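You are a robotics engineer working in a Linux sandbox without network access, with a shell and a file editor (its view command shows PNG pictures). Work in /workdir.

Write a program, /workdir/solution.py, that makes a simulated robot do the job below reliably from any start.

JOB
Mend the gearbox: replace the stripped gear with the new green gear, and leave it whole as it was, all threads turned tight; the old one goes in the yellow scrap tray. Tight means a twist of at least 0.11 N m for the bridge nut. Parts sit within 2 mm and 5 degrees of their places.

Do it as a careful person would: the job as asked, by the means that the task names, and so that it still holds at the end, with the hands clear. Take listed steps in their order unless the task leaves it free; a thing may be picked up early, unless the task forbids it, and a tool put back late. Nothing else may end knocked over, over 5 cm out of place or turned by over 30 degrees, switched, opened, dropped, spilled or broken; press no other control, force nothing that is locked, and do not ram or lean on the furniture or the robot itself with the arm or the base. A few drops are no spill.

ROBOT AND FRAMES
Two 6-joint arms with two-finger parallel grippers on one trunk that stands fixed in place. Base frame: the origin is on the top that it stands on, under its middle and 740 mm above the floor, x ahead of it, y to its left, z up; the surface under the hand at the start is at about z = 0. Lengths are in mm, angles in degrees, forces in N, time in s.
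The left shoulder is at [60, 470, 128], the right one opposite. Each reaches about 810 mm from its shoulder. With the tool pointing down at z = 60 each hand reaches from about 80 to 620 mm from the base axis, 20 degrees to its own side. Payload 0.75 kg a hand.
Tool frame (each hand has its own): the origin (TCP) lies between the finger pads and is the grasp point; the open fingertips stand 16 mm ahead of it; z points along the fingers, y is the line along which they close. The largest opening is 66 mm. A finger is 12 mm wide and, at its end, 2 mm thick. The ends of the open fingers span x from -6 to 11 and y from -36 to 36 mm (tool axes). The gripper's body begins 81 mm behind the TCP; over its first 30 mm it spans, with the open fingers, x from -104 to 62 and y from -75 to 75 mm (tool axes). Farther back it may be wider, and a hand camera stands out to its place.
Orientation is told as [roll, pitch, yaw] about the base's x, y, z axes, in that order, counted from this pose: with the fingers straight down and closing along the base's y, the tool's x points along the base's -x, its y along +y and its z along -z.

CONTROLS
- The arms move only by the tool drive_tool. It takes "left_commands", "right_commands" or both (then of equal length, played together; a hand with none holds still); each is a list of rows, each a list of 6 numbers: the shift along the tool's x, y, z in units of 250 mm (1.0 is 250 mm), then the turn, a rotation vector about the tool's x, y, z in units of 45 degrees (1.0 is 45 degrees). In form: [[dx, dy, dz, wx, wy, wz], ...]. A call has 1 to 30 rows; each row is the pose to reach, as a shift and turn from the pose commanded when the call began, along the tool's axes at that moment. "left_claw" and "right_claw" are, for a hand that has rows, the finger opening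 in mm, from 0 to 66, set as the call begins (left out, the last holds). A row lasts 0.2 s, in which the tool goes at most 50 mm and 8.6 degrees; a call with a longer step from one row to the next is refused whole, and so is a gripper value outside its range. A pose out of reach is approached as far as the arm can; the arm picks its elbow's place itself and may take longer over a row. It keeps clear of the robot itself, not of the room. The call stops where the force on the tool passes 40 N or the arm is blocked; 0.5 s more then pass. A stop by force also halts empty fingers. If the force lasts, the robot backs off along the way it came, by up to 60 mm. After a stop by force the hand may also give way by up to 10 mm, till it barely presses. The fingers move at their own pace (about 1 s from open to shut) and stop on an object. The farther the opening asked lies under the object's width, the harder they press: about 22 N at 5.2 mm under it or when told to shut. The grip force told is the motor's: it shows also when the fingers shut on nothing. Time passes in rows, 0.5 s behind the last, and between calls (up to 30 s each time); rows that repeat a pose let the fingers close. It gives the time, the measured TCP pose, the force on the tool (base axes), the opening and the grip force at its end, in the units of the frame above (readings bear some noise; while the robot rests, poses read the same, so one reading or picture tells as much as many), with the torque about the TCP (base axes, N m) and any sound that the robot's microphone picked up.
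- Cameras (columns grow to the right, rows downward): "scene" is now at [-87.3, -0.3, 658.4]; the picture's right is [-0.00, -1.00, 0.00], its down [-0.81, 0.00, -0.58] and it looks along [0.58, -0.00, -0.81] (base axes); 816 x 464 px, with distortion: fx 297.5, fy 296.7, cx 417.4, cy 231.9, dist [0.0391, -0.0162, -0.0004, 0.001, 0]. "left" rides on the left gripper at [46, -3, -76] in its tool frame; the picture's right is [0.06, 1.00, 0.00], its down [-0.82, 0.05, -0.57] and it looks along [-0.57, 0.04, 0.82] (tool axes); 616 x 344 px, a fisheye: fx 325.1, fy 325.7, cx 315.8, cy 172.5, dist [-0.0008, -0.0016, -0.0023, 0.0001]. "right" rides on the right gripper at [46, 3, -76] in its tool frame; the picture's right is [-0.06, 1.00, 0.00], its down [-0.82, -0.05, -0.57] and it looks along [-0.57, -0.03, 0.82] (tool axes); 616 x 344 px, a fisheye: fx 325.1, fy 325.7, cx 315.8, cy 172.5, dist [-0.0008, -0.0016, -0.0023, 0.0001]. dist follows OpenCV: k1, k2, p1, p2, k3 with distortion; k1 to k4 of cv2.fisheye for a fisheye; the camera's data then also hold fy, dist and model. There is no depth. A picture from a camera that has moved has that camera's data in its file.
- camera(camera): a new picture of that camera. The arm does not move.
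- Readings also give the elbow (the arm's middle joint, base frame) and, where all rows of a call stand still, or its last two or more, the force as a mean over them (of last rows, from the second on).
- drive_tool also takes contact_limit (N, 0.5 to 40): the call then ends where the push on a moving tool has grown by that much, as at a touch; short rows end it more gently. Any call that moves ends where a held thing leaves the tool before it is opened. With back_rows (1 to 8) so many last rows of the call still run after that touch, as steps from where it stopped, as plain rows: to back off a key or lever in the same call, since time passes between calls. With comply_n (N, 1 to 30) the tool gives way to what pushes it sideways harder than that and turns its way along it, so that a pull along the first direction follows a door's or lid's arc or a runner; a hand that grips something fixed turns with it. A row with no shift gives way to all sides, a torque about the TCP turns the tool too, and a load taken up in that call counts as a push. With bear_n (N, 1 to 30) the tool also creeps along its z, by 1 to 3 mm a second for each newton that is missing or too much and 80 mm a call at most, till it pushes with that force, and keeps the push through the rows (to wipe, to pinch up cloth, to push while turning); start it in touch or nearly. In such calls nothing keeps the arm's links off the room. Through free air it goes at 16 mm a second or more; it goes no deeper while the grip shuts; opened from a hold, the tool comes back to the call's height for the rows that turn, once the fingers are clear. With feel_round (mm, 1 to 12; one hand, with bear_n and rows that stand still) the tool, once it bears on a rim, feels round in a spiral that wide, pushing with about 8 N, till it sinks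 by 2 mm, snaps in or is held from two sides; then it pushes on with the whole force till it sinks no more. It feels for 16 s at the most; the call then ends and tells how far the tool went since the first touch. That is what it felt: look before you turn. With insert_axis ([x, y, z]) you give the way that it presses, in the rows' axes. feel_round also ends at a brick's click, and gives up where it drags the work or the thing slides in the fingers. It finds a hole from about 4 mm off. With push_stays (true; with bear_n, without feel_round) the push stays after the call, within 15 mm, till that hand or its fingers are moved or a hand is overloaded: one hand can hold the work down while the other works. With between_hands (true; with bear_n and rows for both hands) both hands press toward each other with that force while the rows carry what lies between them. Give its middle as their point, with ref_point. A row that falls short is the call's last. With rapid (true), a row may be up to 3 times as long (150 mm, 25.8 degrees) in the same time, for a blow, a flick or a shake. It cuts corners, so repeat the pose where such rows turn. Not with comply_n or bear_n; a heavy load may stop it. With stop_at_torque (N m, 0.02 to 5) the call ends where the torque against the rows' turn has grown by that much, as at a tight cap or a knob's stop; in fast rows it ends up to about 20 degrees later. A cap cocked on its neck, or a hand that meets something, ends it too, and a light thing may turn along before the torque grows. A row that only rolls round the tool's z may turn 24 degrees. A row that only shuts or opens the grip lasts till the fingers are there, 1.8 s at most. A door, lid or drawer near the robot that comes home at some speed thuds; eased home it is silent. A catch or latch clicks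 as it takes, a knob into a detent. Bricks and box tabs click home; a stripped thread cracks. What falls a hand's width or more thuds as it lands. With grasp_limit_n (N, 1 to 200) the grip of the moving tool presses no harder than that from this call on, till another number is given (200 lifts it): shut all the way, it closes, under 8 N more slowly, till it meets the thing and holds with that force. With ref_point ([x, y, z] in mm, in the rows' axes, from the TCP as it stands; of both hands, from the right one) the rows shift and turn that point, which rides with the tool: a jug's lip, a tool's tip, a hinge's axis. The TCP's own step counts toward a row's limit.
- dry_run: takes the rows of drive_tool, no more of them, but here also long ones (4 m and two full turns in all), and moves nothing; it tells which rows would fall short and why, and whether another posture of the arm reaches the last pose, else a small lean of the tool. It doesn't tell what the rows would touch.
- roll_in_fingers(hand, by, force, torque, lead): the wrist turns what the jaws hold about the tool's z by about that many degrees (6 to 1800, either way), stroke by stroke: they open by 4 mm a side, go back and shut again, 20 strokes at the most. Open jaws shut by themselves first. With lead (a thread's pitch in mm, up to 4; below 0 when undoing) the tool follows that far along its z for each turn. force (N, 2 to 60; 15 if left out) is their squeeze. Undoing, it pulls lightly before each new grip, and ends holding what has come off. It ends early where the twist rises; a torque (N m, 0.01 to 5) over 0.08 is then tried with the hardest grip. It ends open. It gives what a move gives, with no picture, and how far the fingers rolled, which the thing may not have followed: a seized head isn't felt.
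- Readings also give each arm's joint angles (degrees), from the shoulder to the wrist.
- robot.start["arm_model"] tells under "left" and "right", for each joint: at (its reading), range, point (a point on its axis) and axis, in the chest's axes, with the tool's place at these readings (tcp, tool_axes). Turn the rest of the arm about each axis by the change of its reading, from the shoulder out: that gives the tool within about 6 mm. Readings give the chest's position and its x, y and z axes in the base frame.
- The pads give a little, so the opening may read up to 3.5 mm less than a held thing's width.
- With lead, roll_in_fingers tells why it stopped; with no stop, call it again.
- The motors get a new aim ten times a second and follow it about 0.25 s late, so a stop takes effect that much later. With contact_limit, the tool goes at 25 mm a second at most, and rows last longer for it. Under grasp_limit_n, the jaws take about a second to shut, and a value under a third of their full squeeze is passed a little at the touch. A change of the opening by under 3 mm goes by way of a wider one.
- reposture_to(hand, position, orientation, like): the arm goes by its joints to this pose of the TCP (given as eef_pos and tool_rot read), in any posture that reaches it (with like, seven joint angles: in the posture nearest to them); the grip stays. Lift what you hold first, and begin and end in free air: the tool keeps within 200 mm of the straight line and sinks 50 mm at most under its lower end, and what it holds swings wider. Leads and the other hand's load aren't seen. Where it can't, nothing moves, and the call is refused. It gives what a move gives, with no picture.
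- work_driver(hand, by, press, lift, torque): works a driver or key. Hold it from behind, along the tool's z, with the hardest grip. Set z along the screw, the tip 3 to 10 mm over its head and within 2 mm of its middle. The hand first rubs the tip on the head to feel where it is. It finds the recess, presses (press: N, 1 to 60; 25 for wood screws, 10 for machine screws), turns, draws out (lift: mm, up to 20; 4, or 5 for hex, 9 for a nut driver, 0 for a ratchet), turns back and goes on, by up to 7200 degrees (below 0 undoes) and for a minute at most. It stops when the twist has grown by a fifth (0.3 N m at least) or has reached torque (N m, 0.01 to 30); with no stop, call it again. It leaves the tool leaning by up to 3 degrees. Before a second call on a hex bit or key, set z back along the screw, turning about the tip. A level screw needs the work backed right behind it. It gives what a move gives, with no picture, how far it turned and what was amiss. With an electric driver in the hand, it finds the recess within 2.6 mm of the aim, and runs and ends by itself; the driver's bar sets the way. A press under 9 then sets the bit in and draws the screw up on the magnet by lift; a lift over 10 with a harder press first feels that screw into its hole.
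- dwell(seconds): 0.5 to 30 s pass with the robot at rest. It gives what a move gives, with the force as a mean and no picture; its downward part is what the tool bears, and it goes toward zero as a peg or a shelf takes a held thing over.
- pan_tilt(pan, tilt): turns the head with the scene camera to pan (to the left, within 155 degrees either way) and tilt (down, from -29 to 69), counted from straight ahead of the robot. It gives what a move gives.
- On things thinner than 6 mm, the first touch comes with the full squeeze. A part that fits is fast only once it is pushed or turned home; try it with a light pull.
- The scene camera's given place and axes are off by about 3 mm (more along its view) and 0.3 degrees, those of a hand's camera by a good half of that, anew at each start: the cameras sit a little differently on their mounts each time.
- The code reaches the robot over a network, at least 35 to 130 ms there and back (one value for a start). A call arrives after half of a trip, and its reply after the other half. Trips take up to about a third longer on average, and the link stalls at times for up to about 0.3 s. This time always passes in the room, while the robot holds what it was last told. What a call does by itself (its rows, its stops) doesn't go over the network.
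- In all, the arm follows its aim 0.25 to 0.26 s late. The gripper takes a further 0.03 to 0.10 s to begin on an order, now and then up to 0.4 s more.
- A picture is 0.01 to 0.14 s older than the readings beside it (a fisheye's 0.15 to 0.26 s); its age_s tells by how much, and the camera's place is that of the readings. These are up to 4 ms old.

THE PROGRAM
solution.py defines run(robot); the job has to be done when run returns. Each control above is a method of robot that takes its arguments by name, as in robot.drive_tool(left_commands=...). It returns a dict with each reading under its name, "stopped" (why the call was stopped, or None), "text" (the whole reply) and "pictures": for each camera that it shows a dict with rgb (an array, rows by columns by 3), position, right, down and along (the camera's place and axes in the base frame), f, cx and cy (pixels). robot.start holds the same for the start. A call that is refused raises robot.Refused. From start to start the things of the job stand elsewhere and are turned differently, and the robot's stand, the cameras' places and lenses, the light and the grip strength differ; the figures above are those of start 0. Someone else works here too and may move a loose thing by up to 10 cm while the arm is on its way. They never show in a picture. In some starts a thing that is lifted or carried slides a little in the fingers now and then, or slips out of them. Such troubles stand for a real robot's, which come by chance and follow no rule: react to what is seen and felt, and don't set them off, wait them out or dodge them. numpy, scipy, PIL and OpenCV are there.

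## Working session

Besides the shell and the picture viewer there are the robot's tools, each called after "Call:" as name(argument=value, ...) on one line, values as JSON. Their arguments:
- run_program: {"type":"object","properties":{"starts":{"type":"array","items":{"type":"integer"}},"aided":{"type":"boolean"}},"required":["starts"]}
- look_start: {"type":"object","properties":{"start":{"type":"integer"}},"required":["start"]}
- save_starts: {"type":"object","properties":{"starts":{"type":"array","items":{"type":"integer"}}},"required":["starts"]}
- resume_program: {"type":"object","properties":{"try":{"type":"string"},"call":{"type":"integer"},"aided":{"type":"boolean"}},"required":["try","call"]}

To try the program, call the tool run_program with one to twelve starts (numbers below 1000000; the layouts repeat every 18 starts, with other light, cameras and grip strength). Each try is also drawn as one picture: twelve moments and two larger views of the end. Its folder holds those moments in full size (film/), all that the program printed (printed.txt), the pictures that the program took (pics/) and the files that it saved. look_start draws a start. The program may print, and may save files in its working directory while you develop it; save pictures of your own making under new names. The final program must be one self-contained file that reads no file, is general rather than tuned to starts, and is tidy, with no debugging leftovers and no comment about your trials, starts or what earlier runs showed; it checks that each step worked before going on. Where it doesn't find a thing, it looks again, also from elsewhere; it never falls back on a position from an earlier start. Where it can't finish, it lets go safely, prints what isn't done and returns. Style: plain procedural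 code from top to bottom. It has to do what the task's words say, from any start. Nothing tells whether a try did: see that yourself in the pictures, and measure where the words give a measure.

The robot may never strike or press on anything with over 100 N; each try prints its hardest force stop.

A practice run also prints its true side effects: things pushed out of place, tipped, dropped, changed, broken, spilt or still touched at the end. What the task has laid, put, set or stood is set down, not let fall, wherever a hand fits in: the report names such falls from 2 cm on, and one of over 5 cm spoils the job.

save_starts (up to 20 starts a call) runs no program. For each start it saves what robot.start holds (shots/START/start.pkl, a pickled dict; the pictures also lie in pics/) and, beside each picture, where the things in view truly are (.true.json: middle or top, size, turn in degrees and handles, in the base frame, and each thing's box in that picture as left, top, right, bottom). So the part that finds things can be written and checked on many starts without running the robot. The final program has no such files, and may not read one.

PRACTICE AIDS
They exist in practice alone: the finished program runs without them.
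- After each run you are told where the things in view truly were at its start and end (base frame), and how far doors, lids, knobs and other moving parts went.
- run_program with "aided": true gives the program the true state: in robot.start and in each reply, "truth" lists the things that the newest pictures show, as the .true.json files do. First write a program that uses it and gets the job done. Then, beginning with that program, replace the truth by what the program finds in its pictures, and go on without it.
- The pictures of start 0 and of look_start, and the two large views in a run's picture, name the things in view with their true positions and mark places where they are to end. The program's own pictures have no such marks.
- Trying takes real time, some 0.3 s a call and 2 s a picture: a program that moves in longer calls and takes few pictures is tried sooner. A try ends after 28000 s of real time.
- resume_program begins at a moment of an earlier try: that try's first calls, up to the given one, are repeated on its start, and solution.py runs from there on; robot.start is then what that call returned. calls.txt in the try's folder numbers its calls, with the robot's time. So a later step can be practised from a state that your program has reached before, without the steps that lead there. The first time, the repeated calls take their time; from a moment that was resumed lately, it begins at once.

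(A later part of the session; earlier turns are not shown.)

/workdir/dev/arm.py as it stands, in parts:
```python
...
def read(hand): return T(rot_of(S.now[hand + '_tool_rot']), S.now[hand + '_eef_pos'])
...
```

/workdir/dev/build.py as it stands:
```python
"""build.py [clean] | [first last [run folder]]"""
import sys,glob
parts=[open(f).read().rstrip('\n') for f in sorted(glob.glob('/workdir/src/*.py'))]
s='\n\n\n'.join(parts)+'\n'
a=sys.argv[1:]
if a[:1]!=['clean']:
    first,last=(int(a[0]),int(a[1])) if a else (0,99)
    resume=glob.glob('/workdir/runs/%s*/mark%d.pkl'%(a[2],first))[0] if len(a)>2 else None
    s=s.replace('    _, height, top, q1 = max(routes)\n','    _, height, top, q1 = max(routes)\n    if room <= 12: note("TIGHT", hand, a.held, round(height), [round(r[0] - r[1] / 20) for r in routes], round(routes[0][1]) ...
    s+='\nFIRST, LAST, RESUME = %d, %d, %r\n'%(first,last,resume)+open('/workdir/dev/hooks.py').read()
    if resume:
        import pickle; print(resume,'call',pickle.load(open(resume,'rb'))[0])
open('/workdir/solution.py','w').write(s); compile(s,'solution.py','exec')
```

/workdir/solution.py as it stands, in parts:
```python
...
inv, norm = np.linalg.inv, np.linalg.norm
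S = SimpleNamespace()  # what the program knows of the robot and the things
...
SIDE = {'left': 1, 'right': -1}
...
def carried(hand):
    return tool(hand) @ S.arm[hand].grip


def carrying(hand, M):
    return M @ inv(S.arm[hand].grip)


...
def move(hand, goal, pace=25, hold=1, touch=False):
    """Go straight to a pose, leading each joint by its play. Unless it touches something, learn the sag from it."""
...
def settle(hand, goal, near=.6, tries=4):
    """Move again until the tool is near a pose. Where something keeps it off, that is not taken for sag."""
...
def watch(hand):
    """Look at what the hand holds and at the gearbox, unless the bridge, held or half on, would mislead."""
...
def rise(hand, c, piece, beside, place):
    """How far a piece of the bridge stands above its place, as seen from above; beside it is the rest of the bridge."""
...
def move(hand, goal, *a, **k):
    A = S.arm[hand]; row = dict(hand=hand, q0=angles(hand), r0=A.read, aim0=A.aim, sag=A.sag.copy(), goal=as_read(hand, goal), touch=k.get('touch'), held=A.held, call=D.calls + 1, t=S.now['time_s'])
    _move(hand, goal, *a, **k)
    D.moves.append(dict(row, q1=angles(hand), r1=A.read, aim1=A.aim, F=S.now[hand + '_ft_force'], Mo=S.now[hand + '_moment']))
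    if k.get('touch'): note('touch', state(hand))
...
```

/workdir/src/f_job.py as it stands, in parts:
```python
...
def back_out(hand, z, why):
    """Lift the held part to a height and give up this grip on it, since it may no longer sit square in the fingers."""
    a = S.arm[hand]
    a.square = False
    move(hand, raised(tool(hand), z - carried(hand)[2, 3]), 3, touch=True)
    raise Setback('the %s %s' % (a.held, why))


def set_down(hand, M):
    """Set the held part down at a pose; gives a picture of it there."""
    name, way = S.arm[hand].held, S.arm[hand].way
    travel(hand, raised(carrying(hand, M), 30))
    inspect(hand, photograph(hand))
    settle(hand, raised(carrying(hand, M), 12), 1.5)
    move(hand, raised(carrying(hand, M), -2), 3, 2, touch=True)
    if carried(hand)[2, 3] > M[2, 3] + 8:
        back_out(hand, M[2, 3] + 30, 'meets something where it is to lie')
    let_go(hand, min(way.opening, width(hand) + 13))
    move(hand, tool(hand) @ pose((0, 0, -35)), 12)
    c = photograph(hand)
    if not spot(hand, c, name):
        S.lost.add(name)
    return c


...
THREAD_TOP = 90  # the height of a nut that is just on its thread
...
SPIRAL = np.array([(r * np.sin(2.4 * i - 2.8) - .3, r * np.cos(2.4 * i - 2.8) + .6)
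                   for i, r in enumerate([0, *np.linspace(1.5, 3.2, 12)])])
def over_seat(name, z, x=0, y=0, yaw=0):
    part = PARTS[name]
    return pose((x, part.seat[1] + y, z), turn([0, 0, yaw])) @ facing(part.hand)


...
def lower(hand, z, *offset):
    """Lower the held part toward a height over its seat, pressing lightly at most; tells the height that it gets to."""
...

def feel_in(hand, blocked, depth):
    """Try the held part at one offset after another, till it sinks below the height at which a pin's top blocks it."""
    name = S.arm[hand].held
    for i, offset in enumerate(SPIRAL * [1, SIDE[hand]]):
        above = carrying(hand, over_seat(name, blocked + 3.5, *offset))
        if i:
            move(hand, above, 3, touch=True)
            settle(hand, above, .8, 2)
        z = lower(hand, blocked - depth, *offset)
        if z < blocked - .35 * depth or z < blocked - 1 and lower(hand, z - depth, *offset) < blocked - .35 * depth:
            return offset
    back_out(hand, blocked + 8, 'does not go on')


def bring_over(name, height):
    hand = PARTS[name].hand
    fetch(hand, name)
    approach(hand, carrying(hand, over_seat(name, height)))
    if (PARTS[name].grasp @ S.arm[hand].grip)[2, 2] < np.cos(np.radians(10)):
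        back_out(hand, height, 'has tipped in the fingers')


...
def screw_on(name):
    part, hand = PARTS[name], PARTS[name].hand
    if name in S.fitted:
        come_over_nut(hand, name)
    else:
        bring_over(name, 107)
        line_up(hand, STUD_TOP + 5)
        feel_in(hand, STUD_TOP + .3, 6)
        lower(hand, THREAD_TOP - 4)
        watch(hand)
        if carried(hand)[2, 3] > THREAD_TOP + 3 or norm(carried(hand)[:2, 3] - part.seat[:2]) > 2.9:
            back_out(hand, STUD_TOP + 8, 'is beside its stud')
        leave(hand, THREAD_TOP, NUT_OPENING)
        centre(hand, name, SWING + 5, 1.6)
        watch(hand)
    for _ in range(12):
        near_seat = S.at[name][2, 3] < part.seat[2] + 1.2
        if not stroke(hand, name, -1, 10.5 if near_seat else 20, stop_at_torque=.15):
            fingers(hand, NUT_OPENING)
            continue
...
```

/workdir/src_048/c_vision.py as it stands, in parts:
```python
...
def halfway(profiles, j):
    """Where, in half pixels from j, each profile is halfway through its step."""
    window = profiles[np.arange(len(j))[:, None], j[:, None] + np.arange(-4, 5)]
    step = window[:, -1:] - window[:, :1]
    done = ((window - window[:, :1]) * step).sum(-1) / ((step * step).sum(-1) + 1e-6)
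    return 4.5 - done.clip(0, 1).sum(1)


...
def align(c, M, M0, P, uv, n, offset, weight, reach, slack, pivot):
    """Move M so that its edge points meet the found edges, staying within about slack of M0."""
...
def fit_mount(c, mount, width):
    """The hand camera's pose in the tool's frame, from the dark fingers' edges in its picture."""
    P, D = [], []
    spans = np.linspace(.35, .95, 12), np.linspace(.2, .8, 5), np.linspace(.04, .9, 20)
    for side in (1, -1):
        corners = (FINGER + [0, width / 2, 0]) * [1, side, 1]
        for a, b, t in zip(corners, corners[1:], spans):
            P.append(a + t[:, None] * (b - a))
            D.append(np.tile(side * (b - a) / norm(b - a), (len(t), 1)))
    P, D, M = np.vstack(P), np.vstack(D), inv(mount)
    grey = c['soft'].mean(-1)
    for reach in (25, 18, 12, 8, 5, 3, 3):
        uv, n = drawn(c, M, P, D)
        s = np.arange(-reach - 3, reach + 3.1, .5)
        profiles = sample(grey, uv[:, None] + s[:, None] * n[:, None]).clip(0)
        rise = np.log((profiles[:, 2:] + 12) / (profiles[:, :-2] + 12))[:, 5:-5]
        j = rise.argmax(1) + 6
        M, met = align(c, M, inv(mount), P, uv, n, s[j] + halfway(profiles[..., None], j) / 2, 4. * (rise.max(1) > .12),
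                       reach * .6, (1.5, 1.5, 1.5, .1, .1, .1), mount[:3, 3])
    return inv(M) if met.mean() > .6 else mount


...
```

```bash
cd /workdir && cat dev/stat.py; for r in 044 048 050; do python3 dev/stat.py $r; done
```

```text
import re,glob,sys,numpy as np
for d in sorted(glob.glob('/workdir/runs/%s_*'%sys.argv[1])):
    T=open(d+'/trace.txt').read(); L=T.split('\n'); out=[]; cur=[]
    for i,l in enumerate(L):
        m=re.search(r'spin -2.5 .*Mz (\S+)',l)
        if m: cur.append(float(m.group(1)))
        elif cur: out.append(cur); cur=[]
    w=[re.search(r'held \[([^\]]*)\]',L[i+k]).group(1).split() for i,l in enumerate(L) if re.search(r'lower \w+ 86.0 ->',l) for k in [next(k for k in range(1,6) if 'watch' in L[i+k])]]
    w=np.array(w,float).reshape(-1,3)
    print(d[-3:],[' '.join('%.2f'%x for x in c)[:].replace('0.','.') for c in out],'nut',np.c_[np.hypot(w[:,0],abs(w[:,1])-90),w[:,2]].round(1).tolist(),*['%s %d'%(k.strip('> '),T.count(k)) for k in ('TIGHT','> rock','> twist',' lower ','> search','> steady','-1.0 ->') if T.count(k)])
184 ['.27 .26 .27 .15 .21 .30', '.25 .25 .23 .22 .29 .32'] nut [[0.8, 90.8], [0.4, 90.2]] lower 10 steady 8
185 [] nut [] search 6 steady 3
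186 ['.24 .29 .30', '.34'] nut [[0.5, 90.4], [1.6, 91.5]] twist 1 lower 10 steady 8
187 ['.26 .25 .23 .27 .22 .18 .14 .14', '.24 .27 .28 .22 .18 .16 .13 .15'] nut [[1.5, 91.4], [1.1, 91.5]] lower 9 search 1 steady 8
188 ['.15 .20 .27 .35', '.10 .21 .25 .32'] nut [[0.2, 89.5], [1.1, 91.5]] twist 1 lower 11 steady 8
189 ['.23 .28 .28 .29 .33', '.25 .31'] nut [[0.7, 90.5], [0.6, 91.9]] twist 1 lower 10 steady 8
190 ['.26 .28 .29 .31', '.25 .30'] nut [[0.7, 88.6], [0.6, 91.4]] lower 10 search 1 steady 8
191 ['.22 .27 .27 .27 .29 .26 .30', '.23 .28 .23 .29 .27 .24 .30'] nut [[1.7, 88.9], [0.7, 91.6]] TIGHT 2 twist 1 lower 11 steady 8
192 ['.29 .32', '.31'] nut [[0.5, 90.2], [0.9, 92.1]] TIGHT 2 lower 9 steady 8
193 ['.30', '.23 .33'] nut [[0.3, 90.0], [0.6, 91.6]] twist 1 lower 10 steady 8
194 ['.28 .32', '.28 .30'] nut [[0.8, 91.0], [0.7, 91.8]] lower 9 steady 8
195 ['.19 -.02 .19 .18 .10 .16 .07 .12', '.27 .27 .27 .31', '.25 .30'] nut [[0.7, 90.6], [1.0, 90.6]] TIGHT 1 lower 9 steady 9
196 ['.20 .20 .18 .02 .06 .10 .11 .14', '.26 .24 .28 .29 .32', '.31'] nut [[0.7, 90.5], [0.6, 91.0]] TIGHT 1 lower 9 steady 5
197 ['.27 .22 .25 .21 .21 .16 .16 .12', '.17 .22 .27 .33'] nut [[0.5, 90.3], [1.7, 92.0]] TIGHT 1 lower 27 steady 4
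198 ['.29 .28 .33', '.15 .24 .32'] nut [[0.5, 89.2], [0.3, 91.4]] twist 1 lower 10 steady 3
199 ['.27 .28 .27 .02 .22 .34', '.29 .25 .29 .30'] nut [[1.0, 91.2], [0.5, 90.9]] lower 11 steady 3
200 ['.21 .24 .26 .29 .29 .29 .25 .26', '.17 .18 .25 .07 .09 .08 .06 .09', '.24 .27 .26 .27 .29 .25 .22 .24'] nut [[0.7, 90.5], [1.0, 91.7]] rock 1 lower 10 steady 4
201 ['.20 .26 .27 .31', '.18 .30'] nut [[0.4, 89.5], [1.1, 92.6]] TIGHT 1 lower 9 steady 4
202 ['.22 .24 .32', '.20 .29 .36'] nut [[0.8, 90.6], [0.3, 91.1]] lower 10 steady 3
203 ['.23 .26 .28 .33', '.22 .25 .31'] nut [[0.2, 90.5], [0.8, 91.7]] lower 11 steady 3
209 ['.20 .22 .26 .25 .33', '.19 .22 .28 .34'] nut [[1.1, 91.5], [1.3, 90.8]] TIGHT 1 lower 13 steady 4
210 ['.29 .31', '.25 .38'] nut [[1.0, 90.8], [0.9, 90.9]] lower 11 search 1 steady 5
212 ['.20 .17 .18 .15 .22 .28 .06 .11', '.20 .29 .27 .29 .24 .25 .21 .20'] nut [[0.7, 90.6], [1.5, 91.2]] lower 9 steady 3
213 ['.22 .22 .27 .27 .24 .26 .26 .22', '.13 .24 .34'] nut [[1.1, 91.1], [1.6, 90.0]] lower 9 steady 3Traceback (most recent call last):
  File "/workdir/dev/stat.py", line 8, in <module>
    w=[re.search(r'held \[([^\]]*)\]',L[i+k]).group(1).split() for i,l in enumerate(L) if re.search(r'lower \w+ 86.0 ->',l) for k in [next(k for k in range(1,6) if 'watch' in L[i+k])]]
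                                                                                                                                      ~~~~^^^^^^^^^^^^^^^^^^^^^^^^^^^^^^^^^^^^^^^^^^^^
StopIteration
```

```bash
cd /workdir && cp -r src src_050 && python3 - <<'E'
p='src/f_job.py'; s=open(p).read()
old=s[s.index('def feel_in('):s.index('def bring_over(')]
new='''def feel_in(hand, expected, depth):
    """Try the held part at one offset after another, till it sinks below the height at which a pin's top blocks it."""
    name, top = S.arm[hand].held, expected
    for i, offset in enumerate(SPIRAL * [1, SIDE[hand]]):
        above = carrying(hand, over_seat(name, top + 3.5, *offset))
        if i:
            move(hand, above, 3, touch=True)
            settle(hand, above, .8, 2)
        z = lower(hand, top - depth, *offset)
        if z < top - .35 * depth or z < top - 1 and lower(hand, z - depth, *offset) < top - .35 * depth:
            return offset
        top = np.clip(z - 1.5, top, expected + 3)
    back_out(hand, top + 8, 'does not go on')


'''
s=s.replace(old,new)
old='''        lower(hand, THREAD_TOP - 4)
        watch(hand)
        if carried(hand)[2, 3] > THREAD_TOP + 3 or norm(carried(hand)[:2, 3] - part.seat[:2]) > 2.9:
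'''
new='''        highest = max(lower(hand, THREAD_TOP - 4) + 2, THREAD_TOP + 3)
        watch(hand)  # the nut may only have slid up in the fingers
        if carried(hand)[2, 3] > highest or norm(carried(hand)[:2, 3] - part.seat[:2]) > 2.9:
'''
assert old in s; s=s.replace(old,new)
old="if carried(hand)[2, 3] > M[2, 3] + 8:"; assert old in s; s=s.replace(old,"if carried(hand)[2, 3] > M[2, 3] + 10:")
open(p,'w').write(s)
p='src/c_vision.py'; s=open(p).read()
old='''        M, met = align(c, M, inv(mount), P, uv, n, s[j] + halfway(profiles[..., None], j) / 2, 4. * (rise.max(1) > .12),
                       reach * .6, (1.5, 1.5, 1.5, .1, .1, .1), mount[:3, 3])
'''
new='''        offset, weight = s[j] + halfway(profiles[..., None], j) / 2, 4. * (rise.max(1) > .12)
        M, met = align(c, M, inv(mount), P, uv, n, offset, weight, reach * .6, np.repeat([1.5, .1], 3), mount[:3, 3])
'''
assert old in s; s=s.replace(old,new); open(p,'w').write(s)
E
python3 dev/build.py clean && awk 'length>120{print FILENAME": "FNR}' solution.py; python3 -m pyflakes solution.py 2>&1 | head; wc solution.py; grep -n "#" solution.py | grep -v "^[0-9]*:# ---" | cut -c1-160
```

```text
python3.13: No module named pyflakes
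 1471  8893 63879 solution.py
12:S = SimpleNamespace()  # what the program knows of the robot and the things
137:# The rim round the frame, the leaflet and three pegs.
155:# The left hand as it steadies the frame.
162:# A part's own grasp fits it to the gearbox; its spare ones get it out of a tight place or set it upright.
163:# spins: turns that leave it as it was; phases: turns to try when looking for it; middle, area: its patch from above
170:# The bridge lies on the white gear's hub, or else tipped on to that gear's rim, or on its side.
190:# The edge of a finger that the hand's camera sees, from the finger's inner face.
499:USED = [0, 1, 3, 4, 5, 6]  # the joints that move
500:PLAY = np.array([.28, .62, .3, .1, .05, .22])  # how far friction holds each joint behind its aim
519:    a.low[2], a.low[5], a.high[5] = 38, -np.inf, np.inf  # the elbow stays bent; the wrist's roll is checked afterwards
613:    if stopped:  # this sets both arms at ease where they are
691:    if a.steadying:  # open wider first, so that no finger catches under the bridge
695:    if a.sightings:  # expect the error that was seen in like postures
734:AROUND = (-220, 184, -420, 420)  # where things may lie, in the gearbox's frame
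862:    if name == 'bridge' and len(pieces) > 1:  # its gear or pulley may hide its middle
1089:THREAD_TOP = 90  # the height of a nut that is just on its thread
1090:SWING = 115  # the tool's height at which open fingers clear the bridge's ribs
1092:TIGHT = .22  # N m as read, which includes the wrist's friction
1093:# Offsets for the left hand to try a part at over a pin. They favour the shoulder's side: a sinking hand drifts outward.
1128:    move(hand, pose((-4, 0, 61)) @ leaning, 3, touch=True)  # a sinking hand drifts outward
1321:        move(hand, raised(tool(hand), 10), 2)  # straight up, since a pull to the side may prise the pulley off
1357:        watch(hand)  # the nut may only have slid up in the fingers
```

Call:
run_program(starts=[214,215,216,217,218,219,220,221,222,223,224,225])

```text
start 214: the program ran to its end; ended at 844 s after 567 calls; force stops 0; side effects: none; picture: runs/051_start214/film.png
truly, at the start (base frame, mm): blue gear middle [350.0, -63.0, 62.0], turned -90.0 degrees; green gear middle [268.0, -284.0, 30.0], turned -64.0 degrees; white gear middle [350.0, -132.0, 77.0], turned -90.0 degrees; bearing bridge middle [350.0, -90.0, 88.0], turned -90.0 degrees; bridge nut middle [350.0, 0.0, 91.0], turned -90.0 degrees; bridge nut middle [350.0, -180.0, 91.0], turned -90.0 degrees; output pulley middle [350.0, -132.0, 99.0], turned -90.0 degrees; stripped gear middle [350.0, -97.0, 66.0], turned -90.0 degrees; yellow scrap tray top [370.0, 94.0, 22.0], turned -77.0 degrees; gearbox frame middle [350.0, -90.0, 56.0], turned -90.0 degrees; motor pinion middle [350.0, -28.0, 59.0], turned to 0.0 degrees (shut 0.0, open 360.0); cream project board middle [365.0, -90.0, 16.0], turned -90.0 degrees; yellow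 scrap tray middle [370.0, 94.0, 29.0], turned -77.0 degrees; gearbox leaflet middle [640.0, -73.0, 133.0], turned -90.0 degrees
truly, at the end (base frame, mm): blue gear middle [350.0, -62.0, 62.0], turned -78.0 degrees; green gear middle [350.0, -97.0, 66.0], turned -2.0 degrees; white gear middle [350.0, -131.0, 77.0], turned -98.0 degrees; bearing bridge middle [350.0, -89.0, 88.0], turned -90.0 degrees; bridge nut middle [350.0, 0.0, 91.0], turned 22.0 degrees; bridge nut middle [349.0, -180.0, 91.0], turned 64.0 degrees; output pulley middle [350.0, -131.0, 99.0], turned -95.0 degrees; stripped gear middle [370.0, 90.0, 34.0], turned -135.0 degrees; yellow scrap tray top [370.0, 94.0, 22.0], turned -77.0 degrees; gearbox frame middle [350.0, -90.0, 56.0], turned -90.0 degrees; yellow scrap tray middle [370.0, 94.0, 29.0], turned -77.0 degrees; cream project board middle [365.0, -90.0, 16.0], turned -90.0 degrees; motor pinion middle [350.0, -28.0, 59.0], turned to -32.0 degrees (shut 0.0, open 360.0)
truly, parts that move: motor pinion turns from 0 (shut) to 360 (open) degrees: 0 at the start, -32 to 0 on the way, -32 at the end

start 215: the program ran to its end; ended at 850 s after 577 calls; force stops 0; side effects: none; picture: runs/051_start215/film.png
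truly, at the start (base frame, mm): blue gear middle [350.0, -63.0, 62.0], turned -90.0 degrees; green gear middle [333.0, -327.0, 30.0], turned -94.0 degrees; white gear middle [350.0, -132.0, 77.0], turned -90.0 degrees; bearing bridge middle [350.0, -90.0, 88.0], turned -90.0 degrees; bridge nut middle [350.0, 0.0, 91.0], turned -90.0 degrees; bridge nut middle [350.0, -180.0, 91.0], turned -90.0 degrees; output pulley middle [350.0, -132.0, 99.0], turned -90.0 degrees; stripped gear middle [350.0, -97.0, 66.0], turned -90.0 degrees; yellow scrap tray top [435.0, 125.0, 22.0], turned -90.0 degrees; motor pinion middle [350.0, -28.0, 59.0], turned to 0.0 degrees (shut 0.0, open 360.0); gearbox frame middle [350.0, -90.0, 56.0], turned -90.0 degrees; yellow scrap tray middle [435.0, 125.0, 29.0], turned -90.0 degrees; cream project board middle [365.0, -90.0, 16.0], turned -90.0 degrees; gearbox leaflet middle [635.0, -90.0, 133.0], turned -90.0 degrees
truly, at the end (base frame, mm): blue gear middle [350.0, -63.0, 62.0], turned -90.0 degrees; green gear middle [350.0, -97.0, 66.0], turned -90.0 degrees; white gear middle [350.0, -131.0, 77.0], turned -92.0 degrees; bearing bridge middle [350.0, -89.0, 88.0], turned -90.0 degrees; bridge nut middle [351.0, 0.0, 91.0], turned 2.0 degrees; bridge nut middle [350.0, -180.0, 91.0], turned 1.0 degrees; output pulley middle [350.0, -131.0, 99.0], turned -92.0 degrees; stripped gear middle [433.0, 123.0, 34.0], turned -121.0 degrees; yellow scrap tray top [435.0, 125.0, 22.0], turned -90.0 degrees; gearbox frame middle [350.0, -90.0, 56.0], turned -90.0 degrees; cream project board middle [365.0, -90.0, 16.0], turned -90.0 degrees; yellow scrap tray middle [435.0, 125.0, 29.0], turned -90.0 degrees; motor pinion middle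 [350.0, -28.0, 59.0], turned to 0.0 degrees (shut 0.0, open 360.0)
truly, parts that move: motor pinion turns from 0 (shut) to 360 (open) degrees: 0 at the start, 0 to 0 on the way, 0 at the end

start 216: the program ran to its end; ended at 868 s after 618 calls; force stops 0; side effects: none; picture: runs/051_start216/film.png
truly, at the start (base frame, mm): blue gear middle [250.0, -13.0, 62.0], turned -90.0 degrees; green gear middle [286.0, -258.0, 30.0], turned 105.0 degrees; white gear middle [250.0, -82.0, 77.0], turned -90.0 degrees; bearing bridge middle [250.0, -40.0, 88.0], turned -90.0 degrees; bridge nut middle [250.0, 50.0, 91.0], turned -90.0 degrees; bridge nut middle [250.0, -130.0, 91.0], turned -90.0 degrees; output pulley middle [250.0, -82.0, 99.0], turned -90.0 degrees; stripped gear middle [250.0, -47.0, 66.0], turned -90.0 degrees; yellow scrap tray top [335.0, 175.0, 22.0], turned -90.0 degrees; gearbox frame middle [250.0, -40.0, 56.0], turned -90.0 degrees; yellow scrap tray middle [335.0, 175.0, 29.0], turned -90.0 degrees; motor pinion middle [250.0, 22.0, 59.0], turned to 0.0 degrees (shut 0.0, open 360.0); cream project board middle [265.0, -40.0, 16.0], turned -90.0 degrees; gearbox leaflet middle [542.0, -32.0, 133.0], turned -89.0 degrees
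truly, at the end (base frame, mm): blue gear middle [250.0, -13.0, 62.0], turned -90.0 degrees; green gear middle [250.0, -48.0, 66.0], turned 106.0 degrees; white gear middle [250.0, -82.0, 77.0], turned -85.0 degrees; bearing bridge middle [250.0, -40.0, 88.0], turned -91.0 degrees; bridge nut middle [250.0, 50.0, 91.0], turned 38.0 degrees; bridge nut middle [250.0, -130.0, 91.0], turned 58.0 degrees; output pulley middle [250.0, -82.0, 99.0], turned -85.0 degrees; stripped gear middle [332.0, 173.0, 34.0], turned -136.0 degrees; yellow scrap tray top [335.0, 175.0, 22.0], turned -90.0 degrees; yellow scrap tray middle [335.0, 175.0, 29.0], turned -90.0 degrees; gearbox frame middle [250.0, -40.0, 56.0], turned -90.0 degrees; motor pinion middle [250.0, 21.0, 59.0], turned to 0.0 degrees (shut 0.0, open 360.0); cream project board middle [265.0, -40.0, 16.0], turned -90.0 degrees; gearbox leaflet middle [542.0, -32.0, 133.0], turned -89.0 degrees
truly, parts that move: motor pinion turns from 0 (shut) to 360 (open) degrees: 0 at the start, 0 to 0 on the way, 0 at the end

start 217: the program ran to its end; ended at 882 s after 621 calls; force stops 0; side effects: none; picture: runs/051_start217/film.png
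truly, at the start (base frame, mm): blue gear middle [350.0, -13.0, 62.0], turned -90.0 degrees; green gear middle [336.0, -252.0, 30.0], turned -56.0 degrees; white gear middle [350.0, -82.0, 77.0], turned -90.0 degrees; bearing bridge middle [350.0, -40.0, 88.0], turned -90.0 degrees; bridge nut middle [350.0, 50.0, 91.0], turned -90.0 degrees; bridge nut middle [350.0, -130.0, 91.0], turned -90.0 degrees; output pulley middle [350.0, -82.0, 99.0], turned -90.0 degrees; stripped gear middle [350.0, -47.0, 66.0], turned -90.0 degrees; yellow scrap tray top [435.0, 175.0, 22.0], turned -90.0 degrees; motor pinion middle [350.0, 22.0, 59.0], turned to 0.0 degrees (shut 0.0, open 360.0); gearbox frame middle [350.0, -40.0, 56.0], turned -90.0 degrees; yellow scrap tray middle [435.0, 175.0, 29.0], turned -90.0 degrees; cream project board middle [365.0, -40.0, 16.0], turned -90.0 degrees; gearbox leaflet middle [635.0, -40.0, 133.0], turned -90.0 degrees
truly, at the end (base frame, mm): blue gear middle [350.0, -12.0, 62.0], turned -90.0 degrees; green gear middle [349.0, -47.0, 66.0], turned -60.0 degrees; white gear middle [349.0, -81.0, 77.0], turned -88.0 degrees; bearing bridge middle [350.0, -39.0, 88.0], turned -90.0 degrees; bridge nut middle [350.0, 50.0, 91.0], turned 56.0 degrees; bridge nut middle [349.0, -130.0, 91.0], turned 41.0 degrees; output pulley middle [349.0, -81.0, 99.0], turned -88.0 degrees; stripped gear middle [433.0, 176.0, 34.0], turned -135.0 degrees; yellow scrap tray top [435.0, 175.0, 22.0], turned -90.0 degrees; yellow scrap tray middle [435.0, 175.0, 29.0], turned -90.0 degrees; motor pinion middle [350.0, 22.0, 59.0], turned to 0.0 degrees (shut 0.0, open 360.0); gearbox frame middle [349.0, -40.0, 56.0], turned -90.0 degrees; cream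 project board middle [365.0, -40.0, 16.0], turned -90.0 degrees
truly, parts that move: motor pinion turns from 0 (shut) to 360 (open) degrees: 0 at the start, 0 to 0 on the way, 0 at the end
Setback: the right nut slipped out of the fingers

start 218: the program ran to its end; ended at 887 s after 606 calls; force stops 0; side effects: none; picture: runs/051_start218/film.png
truly, at the start (base frame, mm): blue gear middle [350.0, -13.0, 62.0], turned -90.0 degrees; green gear middle [374.0, -196.0, 30.0], turned -151.0 degrees; white gear middle [350.0, -82.0, 77.0], turned -90.0 degrees; bearing bridge middle [350.0, -40.0, 88.0], turned -90.0 degrees; bridge nut middle [350.0, 50.0, 91.0], turned -90.0 degrees; bridge nut middle [350.0, -130.0, 91.0], turned -90.0 degrees; output pulley middle [350.0, -82.0, 99.0], turned -90.0 degrees; stripped gear middle [350.0, -47.0, 66.0], turned -90.0 degrees; yellow scrap tray top [435.0, 175.0, 22.0], turned -90.0 degrees; motor pinion middle [350.0, 22.0, 59.0], turned to 0.0 degrees (shut 0.0, open 360.0); gearbox frame middle [350.0, -40.0, 56.0], turned -90.0 degrees; yellow scrap tray middle [435.0, 175.0, 29.0], turned -90.0 degrees; cream project board middle [365.0, -40.0, 16.0], turned -90.0 degrees; gearbox leaflet middle [641.0, -52.0, 133.0], turned -90.0 degrees
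truly, at the end (base frame, mm): blue gear middle [350.0, -13.0, 62.0], turned -91.0 degrees; green gear middle [350.0, -47.0, 66.0], turned -135.0 degrees; white gear middle [350.0, -81.0, 77.0], turned -89.0 degrees; bearing bridge middle [350.0, -39.0, 88.0], turned -90.0 degrees; bridge nut middle [350.0, 50.0, 91.0], turned 55.0 degrees; bridge nut middle [349.0, -130.0, 91.0], turned 59.0 degrees; output pulley middle [350.0, -81.0, 99.0], turned -89.0 degrees; stripped gear middle [434.0, 174.0, 34.0], turned -135.0 degrees; yellow scrap tray top [435.0, 175.0, 22.0], turned -90.0 degrees; yellow scrap tray middle [435.0, 175.0, 29.0], turned -90.0 degrees; motor pinion middle [350.0, 22.0, 59.0], turned to -0.0 degrees (shut 0.0, open 360.0); gearbox frame middle [350.0, -40.0, 56.0], turned -90.0 degrees; cream project board middle [365.0, -40.0, 16.0], turned -90.0 degrees
truly, parts that move: motor pinion turns from 0 (shut) to 360 (open) degrees: 0 at the start, 0 to 0 on the way, -0 at the end

start 219: the program ran to its end; ended at 1015 s after 697 calls; force stops 0; side effects: none; picture: runs/051_start219/film.png
truly, at the start (base frame, mm): blue gear middle [300.0, -63.0, 62.0], turned -90.0 degrees; green gear middle [230.0, -338.0, 30.0], turned 14.0 degrees; white gear middle [300.0, -131.0, 77.0], turned -90.0 degrees; bearing bridge middle [300.0, -90.0, 88.0], turned -90.0 degrees; bridge nut middle [300.0, 0.0, 91.0], turned -90.0 degrees; bridge nut middle [300.0, -180.0, 91.0], turned -90.0 degrees; output pulley middle [300.0, -131.0, 99.0], turned -90.0 degrees; stripped gear middle [300.0, -97.0, 66.0], turned -90.0 degrees; yellow scrap tray top [385.0, 125.0, 22.0], turned -90.0 degrees; gearbox frame middle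 [300.0, -90.0, 56.0], turned -90.0 degrees; motor pinion middle [300.0, -28.0, 59.0], turned to 0.0 degrees (shut 0.0, open 360.0); yellow scrap tray middle [385.0, 125.0, 29.0], turned -90.0 degrees; cream project board middle [315.0, -90.0, 16.0], turned -90.0 degrees; gearbox leaflet middle [585.0, -90.0, 133.0], turned -90.0 degrees
truly, at the end (base frame, mm): blue gear middle [300.0, -63.0, 62.0], turned -90.0 degrees; green gear middle [300.0, -97.0, 66.0], turned 17.0 degrees; white gear middle [300.0, -132.0, 77.0], turned -77.0 degrees; bearing bridge middle [300.0, -90.0, 88.0], turned -90.0 degrees; bridge nut middle [300.0, 0.0, 91.0], turned -99.0 degrees; bridge nut middle [300.0, -180.0, 91.0], turned 58.0 degrees; output pulley middle [300.0, -132.0, 99.0], turned -77.0 degrees; stripped gear middle [385.0, 123.0, 34.0], turned -164.0 degrees; yellow scrap tray top [385.0, 125.0, 22.0], turned -90.0 degrees; gearbox frame middle [300.0, -90.0, 56.0], turned -90.0 degrees; yellow scrap tray middle [385.0, 125.0, 29.0], turned -90.0 degrees; cream project board middle [315.0, -90.0, 16.0], turned -90.0 degrees; motor pinion middle [300.0, -29.0, 59.0], turned to -0.0 degrees (shut 0.0, open 360.0); gearbox leaflet middle [585.0, -90.0, 133.0], turned -90.0 degrees
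truly, parts that move: motor pinion turns from 0 (shut) to 360 (open) degrees: 0 at the start, 0 to 0 on the way, -0 at the end
Setback: the bridge slipped out of the fingers

start 220: the program ran to its end; ended at 822 s after 566 calls; force stops 0; side effects: none; picture: runs/051_start220/film.png
truly, at the start (base frame, mm): blue gear middle [350.0, -13.0, 62.0], turned -90.0 degrees; green gear middle [299.0, -324.0, 30.0], turned -90.0 degrees; white gear middle [350.0, -82.0, 77.0], turned -90.0 degrees; bearing bridge middle [350.0, -40.0, 88.0], turned -90.0 degrees; bridge nut middle [350.0, 50.0, 91.0], turned -90.0 degrees; bridge nut middle [350.0, -130.0, 91.0], turned -90.0 degrees; output pulley middle [350.0, -82.0, 99.0], turned -90.0 degrees; stripped gear middle [350.0, -47.0, 66.0], turned -90.0 degrees; yellow scrap tray top [435.0, 175.0, 22.0], turned -90.0 degrees; motor pinion middle [350.0, 22.0, 59.0], turned to 0.0 degrees (shut 0.0, open 360.0); gearbox frame middle [350.0, -40.0, 56.0], turned -90.0 degrees; yellow scrap tray middle [435.0, 175.0, 29.0], turned -90.0 degrees; cream project board middle [365.0, -40.0, 16.0], turned -90.0 degrees; gearbox leaflet middle [635.0, -40.0, 133.0], turned -90.0 degrees
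truly, at the end (base frame, mm): blue gear middle [350.0, -13.0, 62.0], turned -90.0 degrees; green gear middle [350.0, -47.0, 66.0], turned -90.0 degrees; white gear middle [350.0, -81.0, 77.0], turned -92.0 degrees; bearing bridge middle [350.0, -40.0, 88.0], turned -90.0 degrees; bridge nut middle [350.0, 50.0, 91.0], turned 23.0 degrees; bridge nut middle [350.0, -130.0, 91.0], turned 40.0 degrees; output pulley middle [350.0, -81.0, 99.0], turned -92.0 degrees; stripped gear middle [434.0, 176.0, 34.0], turned -143.0 degrees; yellow scrap tray top [435.0, 175.0, 22.0], turned -90.0 degrees; yellow scrap tray middle [435.0, 175.0, 29.0], turned -90.0 degrees; motor pinion middle [350.0, 22.0, 59.0], turned to -0.0 degrees (shut 0.0, open 360.0); gearbox frame middle [350.0, -40.0, 56.0], turned -90.0 degrees; cream project board middle [365.0, -40.0, 16.0], turned -90.0 degrees
truly, parts that move: motor pinion turns from 0 (shut) to 360 (open) degrees: 0 at the start, 0 to 0 on the way, -0 at the end

start 221: the program ran to its end; ended at 848 s after 553 calls; force stops 0; side effects: none; picture: runs/051_start221/film.png
truly, at the start (base frame, mm): blue gear middle [250.0, -13.0, 62.0], turned -90.0 degrees; green gear middle [304.0, -261.0, 30.0], turned 135.0 degrees; white gear middle [250.0, -82.0, 77.0], turned -90.0 degrees; bearing bridge middle [250.0, -40.0, 88.0], turned -90.0 degrees; bridge nut middle [250.0, 50.0, 91.0], turned -90.0 degrees; bridge nut middle [250.0, -130.0, 91.0], turned -90.0 degrees; output pulley middle [250.0, -82.0, 99.0], turned -90.0 degrees; stripped gear middle [250.0, -47.0, 66.0], turned -90.0 degrees; yellow scrap tray top [335.0, 175.0, 22.0], turned -90.0 degrees; gearbox frame middle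 [250.0, -40.0, 56.0], turned -90.0 degrees; motor pinion middle [250.0, 22.0, 59.0], turned to 0.0 degrees (shut 0.0, open 360.0); cream project board middle [265.0, -40.0, 16.0], turned -90.0 degrees; gearbox leaflet middle [542.0, -57.0, 133.0], turned -91.0 degrees; yellow scrap tray middle [335.0, 175.0, 29.0], turned -90.0 degrees
truly, at the end (base frame, mm): blue gear middle [250.0, -12.0, 62.0], turned -90.0 degrees; green gear middle [250.0, -47.0, 66.0], turned 135.0 degrees; white gear middle [250.0, -81.0, 77.0], turned -93.0 degrees; bearing bridge middle [250.0, -39.0, 88.0], turned -90.0 degrees; bridge nut middle [250.0, 50.0, 91.0], turned 34.0 degrees; bridge nut middle [249.0, -130.0, 91.0], turned -25.0 degrees; output pulley middle [250.0, -81.0, 99.0], turned -93.0 degrees; stripped gear middle [336.0, 174.0, 34.0], turned -134.0 degrees; yellow scrap tray top [335.0, 175.0, 22.0], turned -90.0 degrees; yellow scrap tray middle [335.0, 175.0, 29.0], turned -90.0 degrees; motor pinion middle [250.0, 22.0, 59.0], turned to 0.0 degrees (shut 0.0, open 360.0); gearbox frame middle [250.0, -40.0, 56.0], turned -90.0 degrees; cream project board middle [265.0, -40.0, 16.0], turned -90.0 degrees; gearbox leaflet middle [542.0, -57.0, 133.0], turned -91.0 degrees
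truly, parts that move: motor pinion turns from 0 (shut) to 360 (open) degrees: 0 at the start, 0 to 0 on the way, 0 at the end

start 222: the program ran to its end; ended at 937 s after 684 calls; force stops 0; side effects: none; picture: runs/051_start222/film.png
truly, at the start (base frame, mm): blue gear middle [350.0, -13.0, 62.0], turned -90.0 degrees; green gear middle [249.0, -15.0, 30.0], turned 3.0 degrees; white gear middle [350.0, -81.0, 77.0], turned -90.0 degrees; bearing bridge middle [350.0, -40.0, 88.0], turned -90.0 degrees; bridge nut middle [350.0, 50.0, 91.0], turned -90.0 degrees; bridge nut middle [350.0, -130.0, 91.0], turned -90.0 degrees; output pulley middle [350.0, -81.0, 99.0], turned -90.0 degrees; stripped gear middle [350.0, -47.0, 66.0], turned -90.0 degrees; yellow scrap tray top [435.0, 175.0, 22.0], turned -90.0 degrees; gearbox frame middle [350.0, -40.0, 56.0], turned -90.0 degrees; motor pinion middle [350.0, 22.0, 59.0], turned to -0.0 degrees (shut 0.0, open 360.0); cream project board middle [365.0, -40.0, 16.0], turned -90.0 degrees; yellow scrap tray middle [435.0, 175.0, 29.0], turned -90.0 degrees; gearbox leaflet middle [640.0, -50.0, 133.0], turned -90.0 degrees
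truly, at the end (base frame, mm): blue gear middle [350.0, -13.0, 62.0], turned -90.0 degrees; green gear middle [350.0, -47.0, 66.0], turned 1.0 degrees; white gear middle [350.0, -81.0, 77.0], turned -85.0 degrees; bearing bridge middle [350.0, -40.0, 88.0], turned -91.0 degrees; bridge nut middle [350.0, 50.0, 91.0], turned 42.0 degrees; bridge nut middle [350.0, -130.0, 91.0], turned 36.0 degrees; output pulley middle [350.0, -81.0, 99.0], turned -85.0 degrees; stripped gear middle [434.0, 178.0, 34.0], turned -149.0 degrees; yellow scrap tray top [435.0, 175.0, 22.0], turned -90.0 degrees; yellow scrap tray middle [435.0, 175.0, 29.0], turned -90.0 degrees; gearbox frame middle [350.0, -40.0, 56.0], turned -90.0 degrees; motor pinion middle [350.0, 22.0, 59.0], turned to -0.0 degrees (shut 0.0, open 360.0); cream project board middle [365.0, -40.0, 16.0], turned -90.0 degrees
truly, parts that move: motor pinion turns from 0 (shut) to 360 (open) degrees: -0 at the start, -0 to -0 on the way, -0 at the end

start 223: the program ran to its end; ended at 858 s after 601 calls; force stops 0; side effects: none; picture: runs/051_start223/film.png
truly, at the start (base frame, mm): blue gear middle [350.0, 37.0, 62.0], turned -90.0 degrees; green gear middle [386.0, -231.0, 30.0], turned -22.0 degrees; white gear middle [350.0, -31.0, 77.0], turned -90.0 degrees; bearing bridge middle [350.0, 10.0, 88.0], turned -90.0 degrees; bridge nut middle [350.0, 100.0, 91.0], turned -90.0 degrees; bridge nut middle [350.0, -80.0, 91.0], turned -90.0 degrees; output pulley middle [350.0, -31.0, 99.0], turned -90.0 degrees; stripped gear middle [350.0, 3.0, 66.0], turned -90.0 degrees; yellow scrap tray top [435.0, 225.0, 22.0], turned -90.0 degrees; motor pinion middle [350.0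, 72.0, 59.0], turned to 0.0 degrees (shut 0.0, open 360.0); gearbox frame middle [350.0, 10.0, 56.0], turned -90.0 degrees; yellow scrap tray middle [435.0, 225.0, 29.0], turned -90.0 degrees; cream project board middle [365.0, 10.0, 16.0], turned -90.0 degrees; gearbox leaflet middle [635.0, 10.0, 133.0], turned -90.0 degrees
truly, at the end (base frame, mm): blue gear middle [350.0, 37.0, 62.0], turned -90.0 degrees; green gear middle [350.0, 3.0, 66.0], turned -15.0 degrees; white gear middle [350.0, -32.0, 77.0], turned -90.0 degrees; bearing bridge middle [350.0, 10.0, 88.0], turned -90.0 degrees; bridge nut middle [350.0, 100.0, 91.0], turned 40.0 degrees; bridge nut middle [350.0, -80.0, 91.0], turned 63.0 degrees; output pulley middle [350.0, -32.0, 99.0], turned -90.0 degrees; stripped gear middle [438.0, 222.0, 34.0], turned -150.0 degrees; yellow scrap tray top [440.0, 225.0, 22.0], turned -90.0 degrees; yellow scrap tray middle [440.0, 225.0, 29.0], turned -90.0 degrees; motor pinion middle [350.0, 71.0, 59.0], turned to 0.0 degrees (shut 0.0, open 360.0); gearbox frame middle [350.0, 10.0, 56.0], turned -90.0 degrees; cream project board middle [365.0, 10.0, 16.0], turned -90.0 degrees; yellow duster middle [134.0, -721.0, 23.0], its own corners [[194.0, -819.0, 13.0], [105.0, -807.0, 20.0], [12.0, -637.0, 21.0], [243.0, -643.0, 29.0]], 37% lying open
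truly, parts that move: motor pinion turns from 0 (shut) to 360 (open) degrees: 0 at the start, 0 to 0 on the way, 0 at the end

start 224: the program ran to its end; ended at 906 s after 641 calls; force stops 0; side effects: none; picture: runs/051_start224/film.png
truly, at the start (base frame, mm): blue gear middle [300.0, 37.0, 62.0], turned -90.0 degrees; green gear middle [162.0, -185.0, 30.0], turned -125.0 degrees; white gear middle [300.0, -32.0, 77.0], turned -90.0 degrees; bearing bridge middle [300.0, 10.0, 88.0], turned -90.0 degrees; bridge nut middle [300.0, 100.0, 91.0], turned -90.0 degrees; bridge nut middle [300.0, -80.0, 91.0], turned -90.0 degrees; output pulley middle [300.0, -32.0, 99.0], turned -90.0 degrees; stripped gear middle [300.0, 3.0, 66.0], turned -90.0 degrees; yellow scrap tray top [297.0, 191.0, 22.0], turned 78.0 degrees; gearbox frame middle [300.0, 10.0, 56.0], turned -90.0 degrees; yellow scrap tray middle [297.0, 191.0, 29.0], turned 78.0 degrees; motor pinion middle [300.0, 72.0, 59.0], turned to 0.0 degrees (shut 0.0, open 360.0); cream project board middle [315.0, 10.0, 16.0], turned -90.0 degrees; gearbox leaflet middle [585.0, 10.0, 133.0], turned -90.0 degrees
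truly, at the end (base frame, mm): blue gear middle [300.0, 37.0, 62.0], turned -90.0 degrees; green gear middle [300.0, 3.0, 66.0], turned -120.0 degrees; white gear middle [300.0, -32.0, 77.0], turned -91.0 degrees; bearing bridge middle [300.0, 10.0, 88.0], turned -90.0 degrees; bridge nut middle [300.0, 100.0, 91.0], turned 35.0 degrees; bridge nut middle [300.0, -80.0, 91.0], turned 38.0 degrees; output pulley middle [300.0, -32.0, 99.0], turned -91.0 degrees; stripped gear middle [298.0, 188.0, 34.0], turned -135.0 degrees; yellow scrap tray top [297.0, 191.0, 22.0], turned 78.0 degrees; yellow scrap tray middle [297.0, 191.0, 29.0], turned 78.0 degrees; motor pinion middle [300.0, 71.0, 59.0], turned to -0.0 degrees (shut 0.0, open 360.0); gearbox frame middle [300.0, 10.0, 56.0], turned -90.0 degrees; cream project board middle [315.0, 10.0, 16.0], turned -90.0 degrees
truly, parts that move: motor pinion turns from 0 (shut) to 360 (open) degrees: 0 at the start, 0 to 0 on the way, -0 at the end

start 225: the program ran to its end; ended at 882 s after 593 calls; force stops 0; side effects: none; picture: runs/051_start225/film.png
truly, at the start (base frame, mm): blue gear middle [350.0, -13.0, 62.0], turned -90.0 degrees; green gear middle [392.0, -199.0, 30.0], turned -172.0 degrees; white gear middle [350.0, -81.0, 77.0], turned -90.0 degrees; bearing bridge middle [350.0, -40.0, 88.0], turned -90.0 degrees; bridge nut middle [350.0, 50.0, 91.0], turned -90.0 degrees; bridge nut middle [350.0, -130.0, 91.0], turned -90.0 degrees; output pulley middle [350.0, -81.0, 99.0], turned -90.0 degrees; stripped gear middle [350.0, -47.0, 66.0], turned -90.0 degrees; yellow scrap tray top [435.0, 175.0, 22.0], turned -90.0 degrees; motor pinion middle [350.0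, 22.0, 59.0], turned to 0.0 degrees (shut 0.0, open 360.0); gearbox frame middle [350.0, -40.0, 56.0], turned -90.0 degrees; yellow scrap tray middle [435.0, 175.0, 29.0], turned -90.0 degrees; cream project board middle [365.0, -40.0, 16.0], turned -90.0 degrees; gearbox leaflet middle [644.0, -21.0, 133.0], turned -90.0 degrees
truly, at the end (base frame, mm): blue gear middle [350.0, -13.0, 62.0], turned -90.0 degrees; green gear middle [350.0, -47.0, 66.0], turned 180.0 degrees; white gear middle [350.0, -81.0, 77.0], turned -96.0 degrees; bearing bridge middle [350.0, -39.0, 88.0], turned -90.0 degrees; bridge nut middle [350.0, 50.0, 91.0], turned 40.0 degrees; bridge nut middle [350.0, -130.0, 91.0], turned 53.0 degrees; output pulley middle [350.0, -81.0, 99.0], turned -96.0 degrees; stripped gear middle [436.0, 174.0, 34.0], turned -122.0 degrees; yellow scrap tray top [437.0, 175.0, 22.0], turned -90.0 degrees; yellow scrap tray middle [437.0, 175.0, 29.0], turned -90.0 degrees; motor pinion middle [350.0, 22.0, 59.0], turned to -0.0 degrees (shut 0.0, open 360.0); gearbox frame middle [350.0, -40.0, 56.0], turned -90.0 degrees; cream project board middle [365.0, -40.0, 16.0], turned -90.0 degrees
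truly, parts that move: motor pinion turns from 0 (shut) to 360 (open) degrees: 0 at the start, 0 to 0 on the way, -0 at the end
```

```bash
cd /workdir && cp solution.py solution_051.py && cp -r src src_051 && cat runs/051_start219/printed.txt runs/051_start217/printed.txt
```

```text
Setback: the bridge slipped out of the fingers
Setback: the right nut slipped out of the fingers
```

View /workdir/runs/051_start219/film.png

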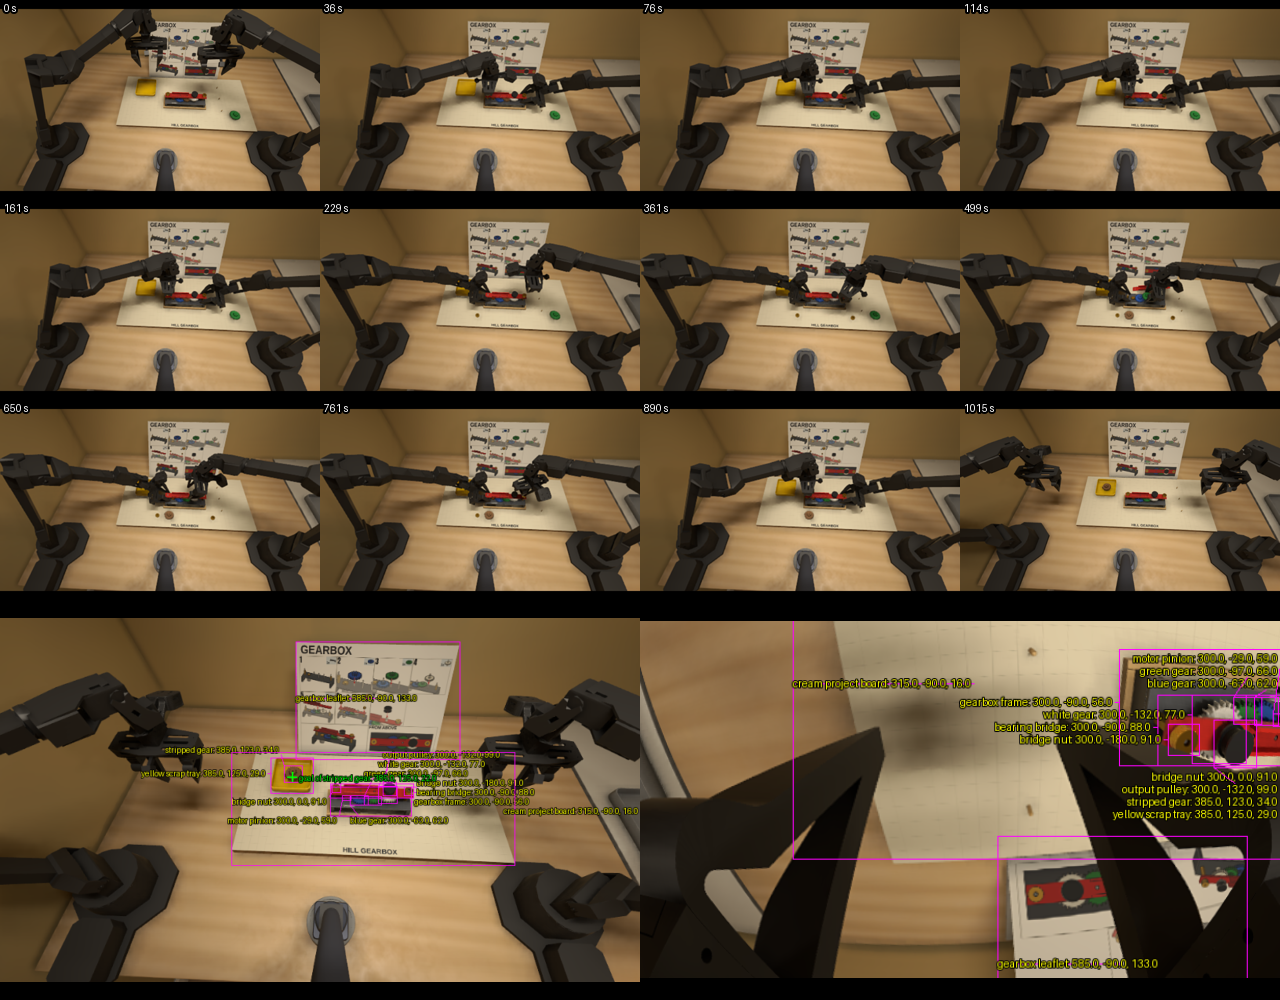

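```bash
cd /workdir && cat > dev/nutyaw.py <<'E'
import re,glob,sys
for run in sys.argv[1:]:
  for d in sorted(glob.glob('/workdir/runs/%s_*'%run)):
    T=open(d+'/trace.txt').read()
    if 'STEP 7' not in T: continue
    T=T[T.index('STEP 7'):]; out=[]
    for side in (-1,1):
        v=[(int(z),int(yaw)) for x,y,z,yaw in re.findall(r'bridge nut \[(-?\d+), (-?\d+), (-?\d+)\] y(-?\d+)',T) if abs(int(x))<5 and abs(int(y)-90*side)<5]
        on=[yaw for z,yaw in v if 94<=z<=97]; end=[yaw for z,yaw in v if z<=91]
        out.append('%5s>%5s d%4s'%(on[-1] if on else None,end[-1] if end else None,(on[-1]-end[-1]+180)%360-180 if on and end else None))
    print(d[-3:],*out,sep=' | ')
E
python3 dev/nutyaw.py 044 048 050
```

```text
172 |    43>   13 d  30 |    96>   60 d  36
173 |    85>   56 d  29 |   -69> -100 d  31
174 |    77>   33 d  44 |    90>   59 d  31
175 |    66>   39 d  27 |    67>   37 d  30
176 |    69>   53 d  16 |   112>   62 d  50
177 |    78>   50 d  28 |    77> None dNone
178 |    96>   65 d  31 |    67>   38 d  29
179 |    71>   47 d  24 |    84>   54 d  30
180 |    91>    2 d  89 |    69>   38 d  31
181 |    70>   43 d  27 |    88>   58 d  30
182 |  None> None dNone |  None> None dNone
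183 |    68>   31 d  37 |    67>   22 d  45
184 |    68>   38 d  30 |    92>   59 d  33
186 |    67>   37 d  30 |    67>   38 d  29
187 |    84>   56 d  28 |    72>   44 d  28
188 |    57>   21 d  36 |    67>   35 d  32
189 |    84>   54 d  30 |    69>   41 d  28
190 |    43>   12 d  31 |    97>   68 d  29
191 |    57>  -31 d  88 |    68> -132 d-160
192 |    68> -176 d-116 |    74>   49 d  25
193 |    92>   57 d  35 |    72>   43 d  29
194 |    83>   54 d  29 |    68>   40 d  28
195 |    92>   63 d  29 |    82>   39 d  43
196 |    82>   50 d  32 |    73>   43 d  30
197 |    59>   31 d  28 |    67>   40 d  27
198 |    69>   53 d  16 |    67>   39 d  28
199 |    91>   62 d  29 |    77>   49 d  28
200 |    68>   36 d  32 |    65>   32 d  33
201 |    66>   36 d  30 |   -49>  -75 d  26
202 |    70>   30 d  40 |    71>    0 d  71
203 |   111>   22 d  89 |    67>   38 d  29
209 |    65>   20 d  45 |    48>   18 d  30
210 |    87>   56 d  31 |    83>   51 d  32
212 |    68>  -17 d  85 |    67>   40 d  27
213 |    88>   59 d  29 |    69>   38 d  31
```

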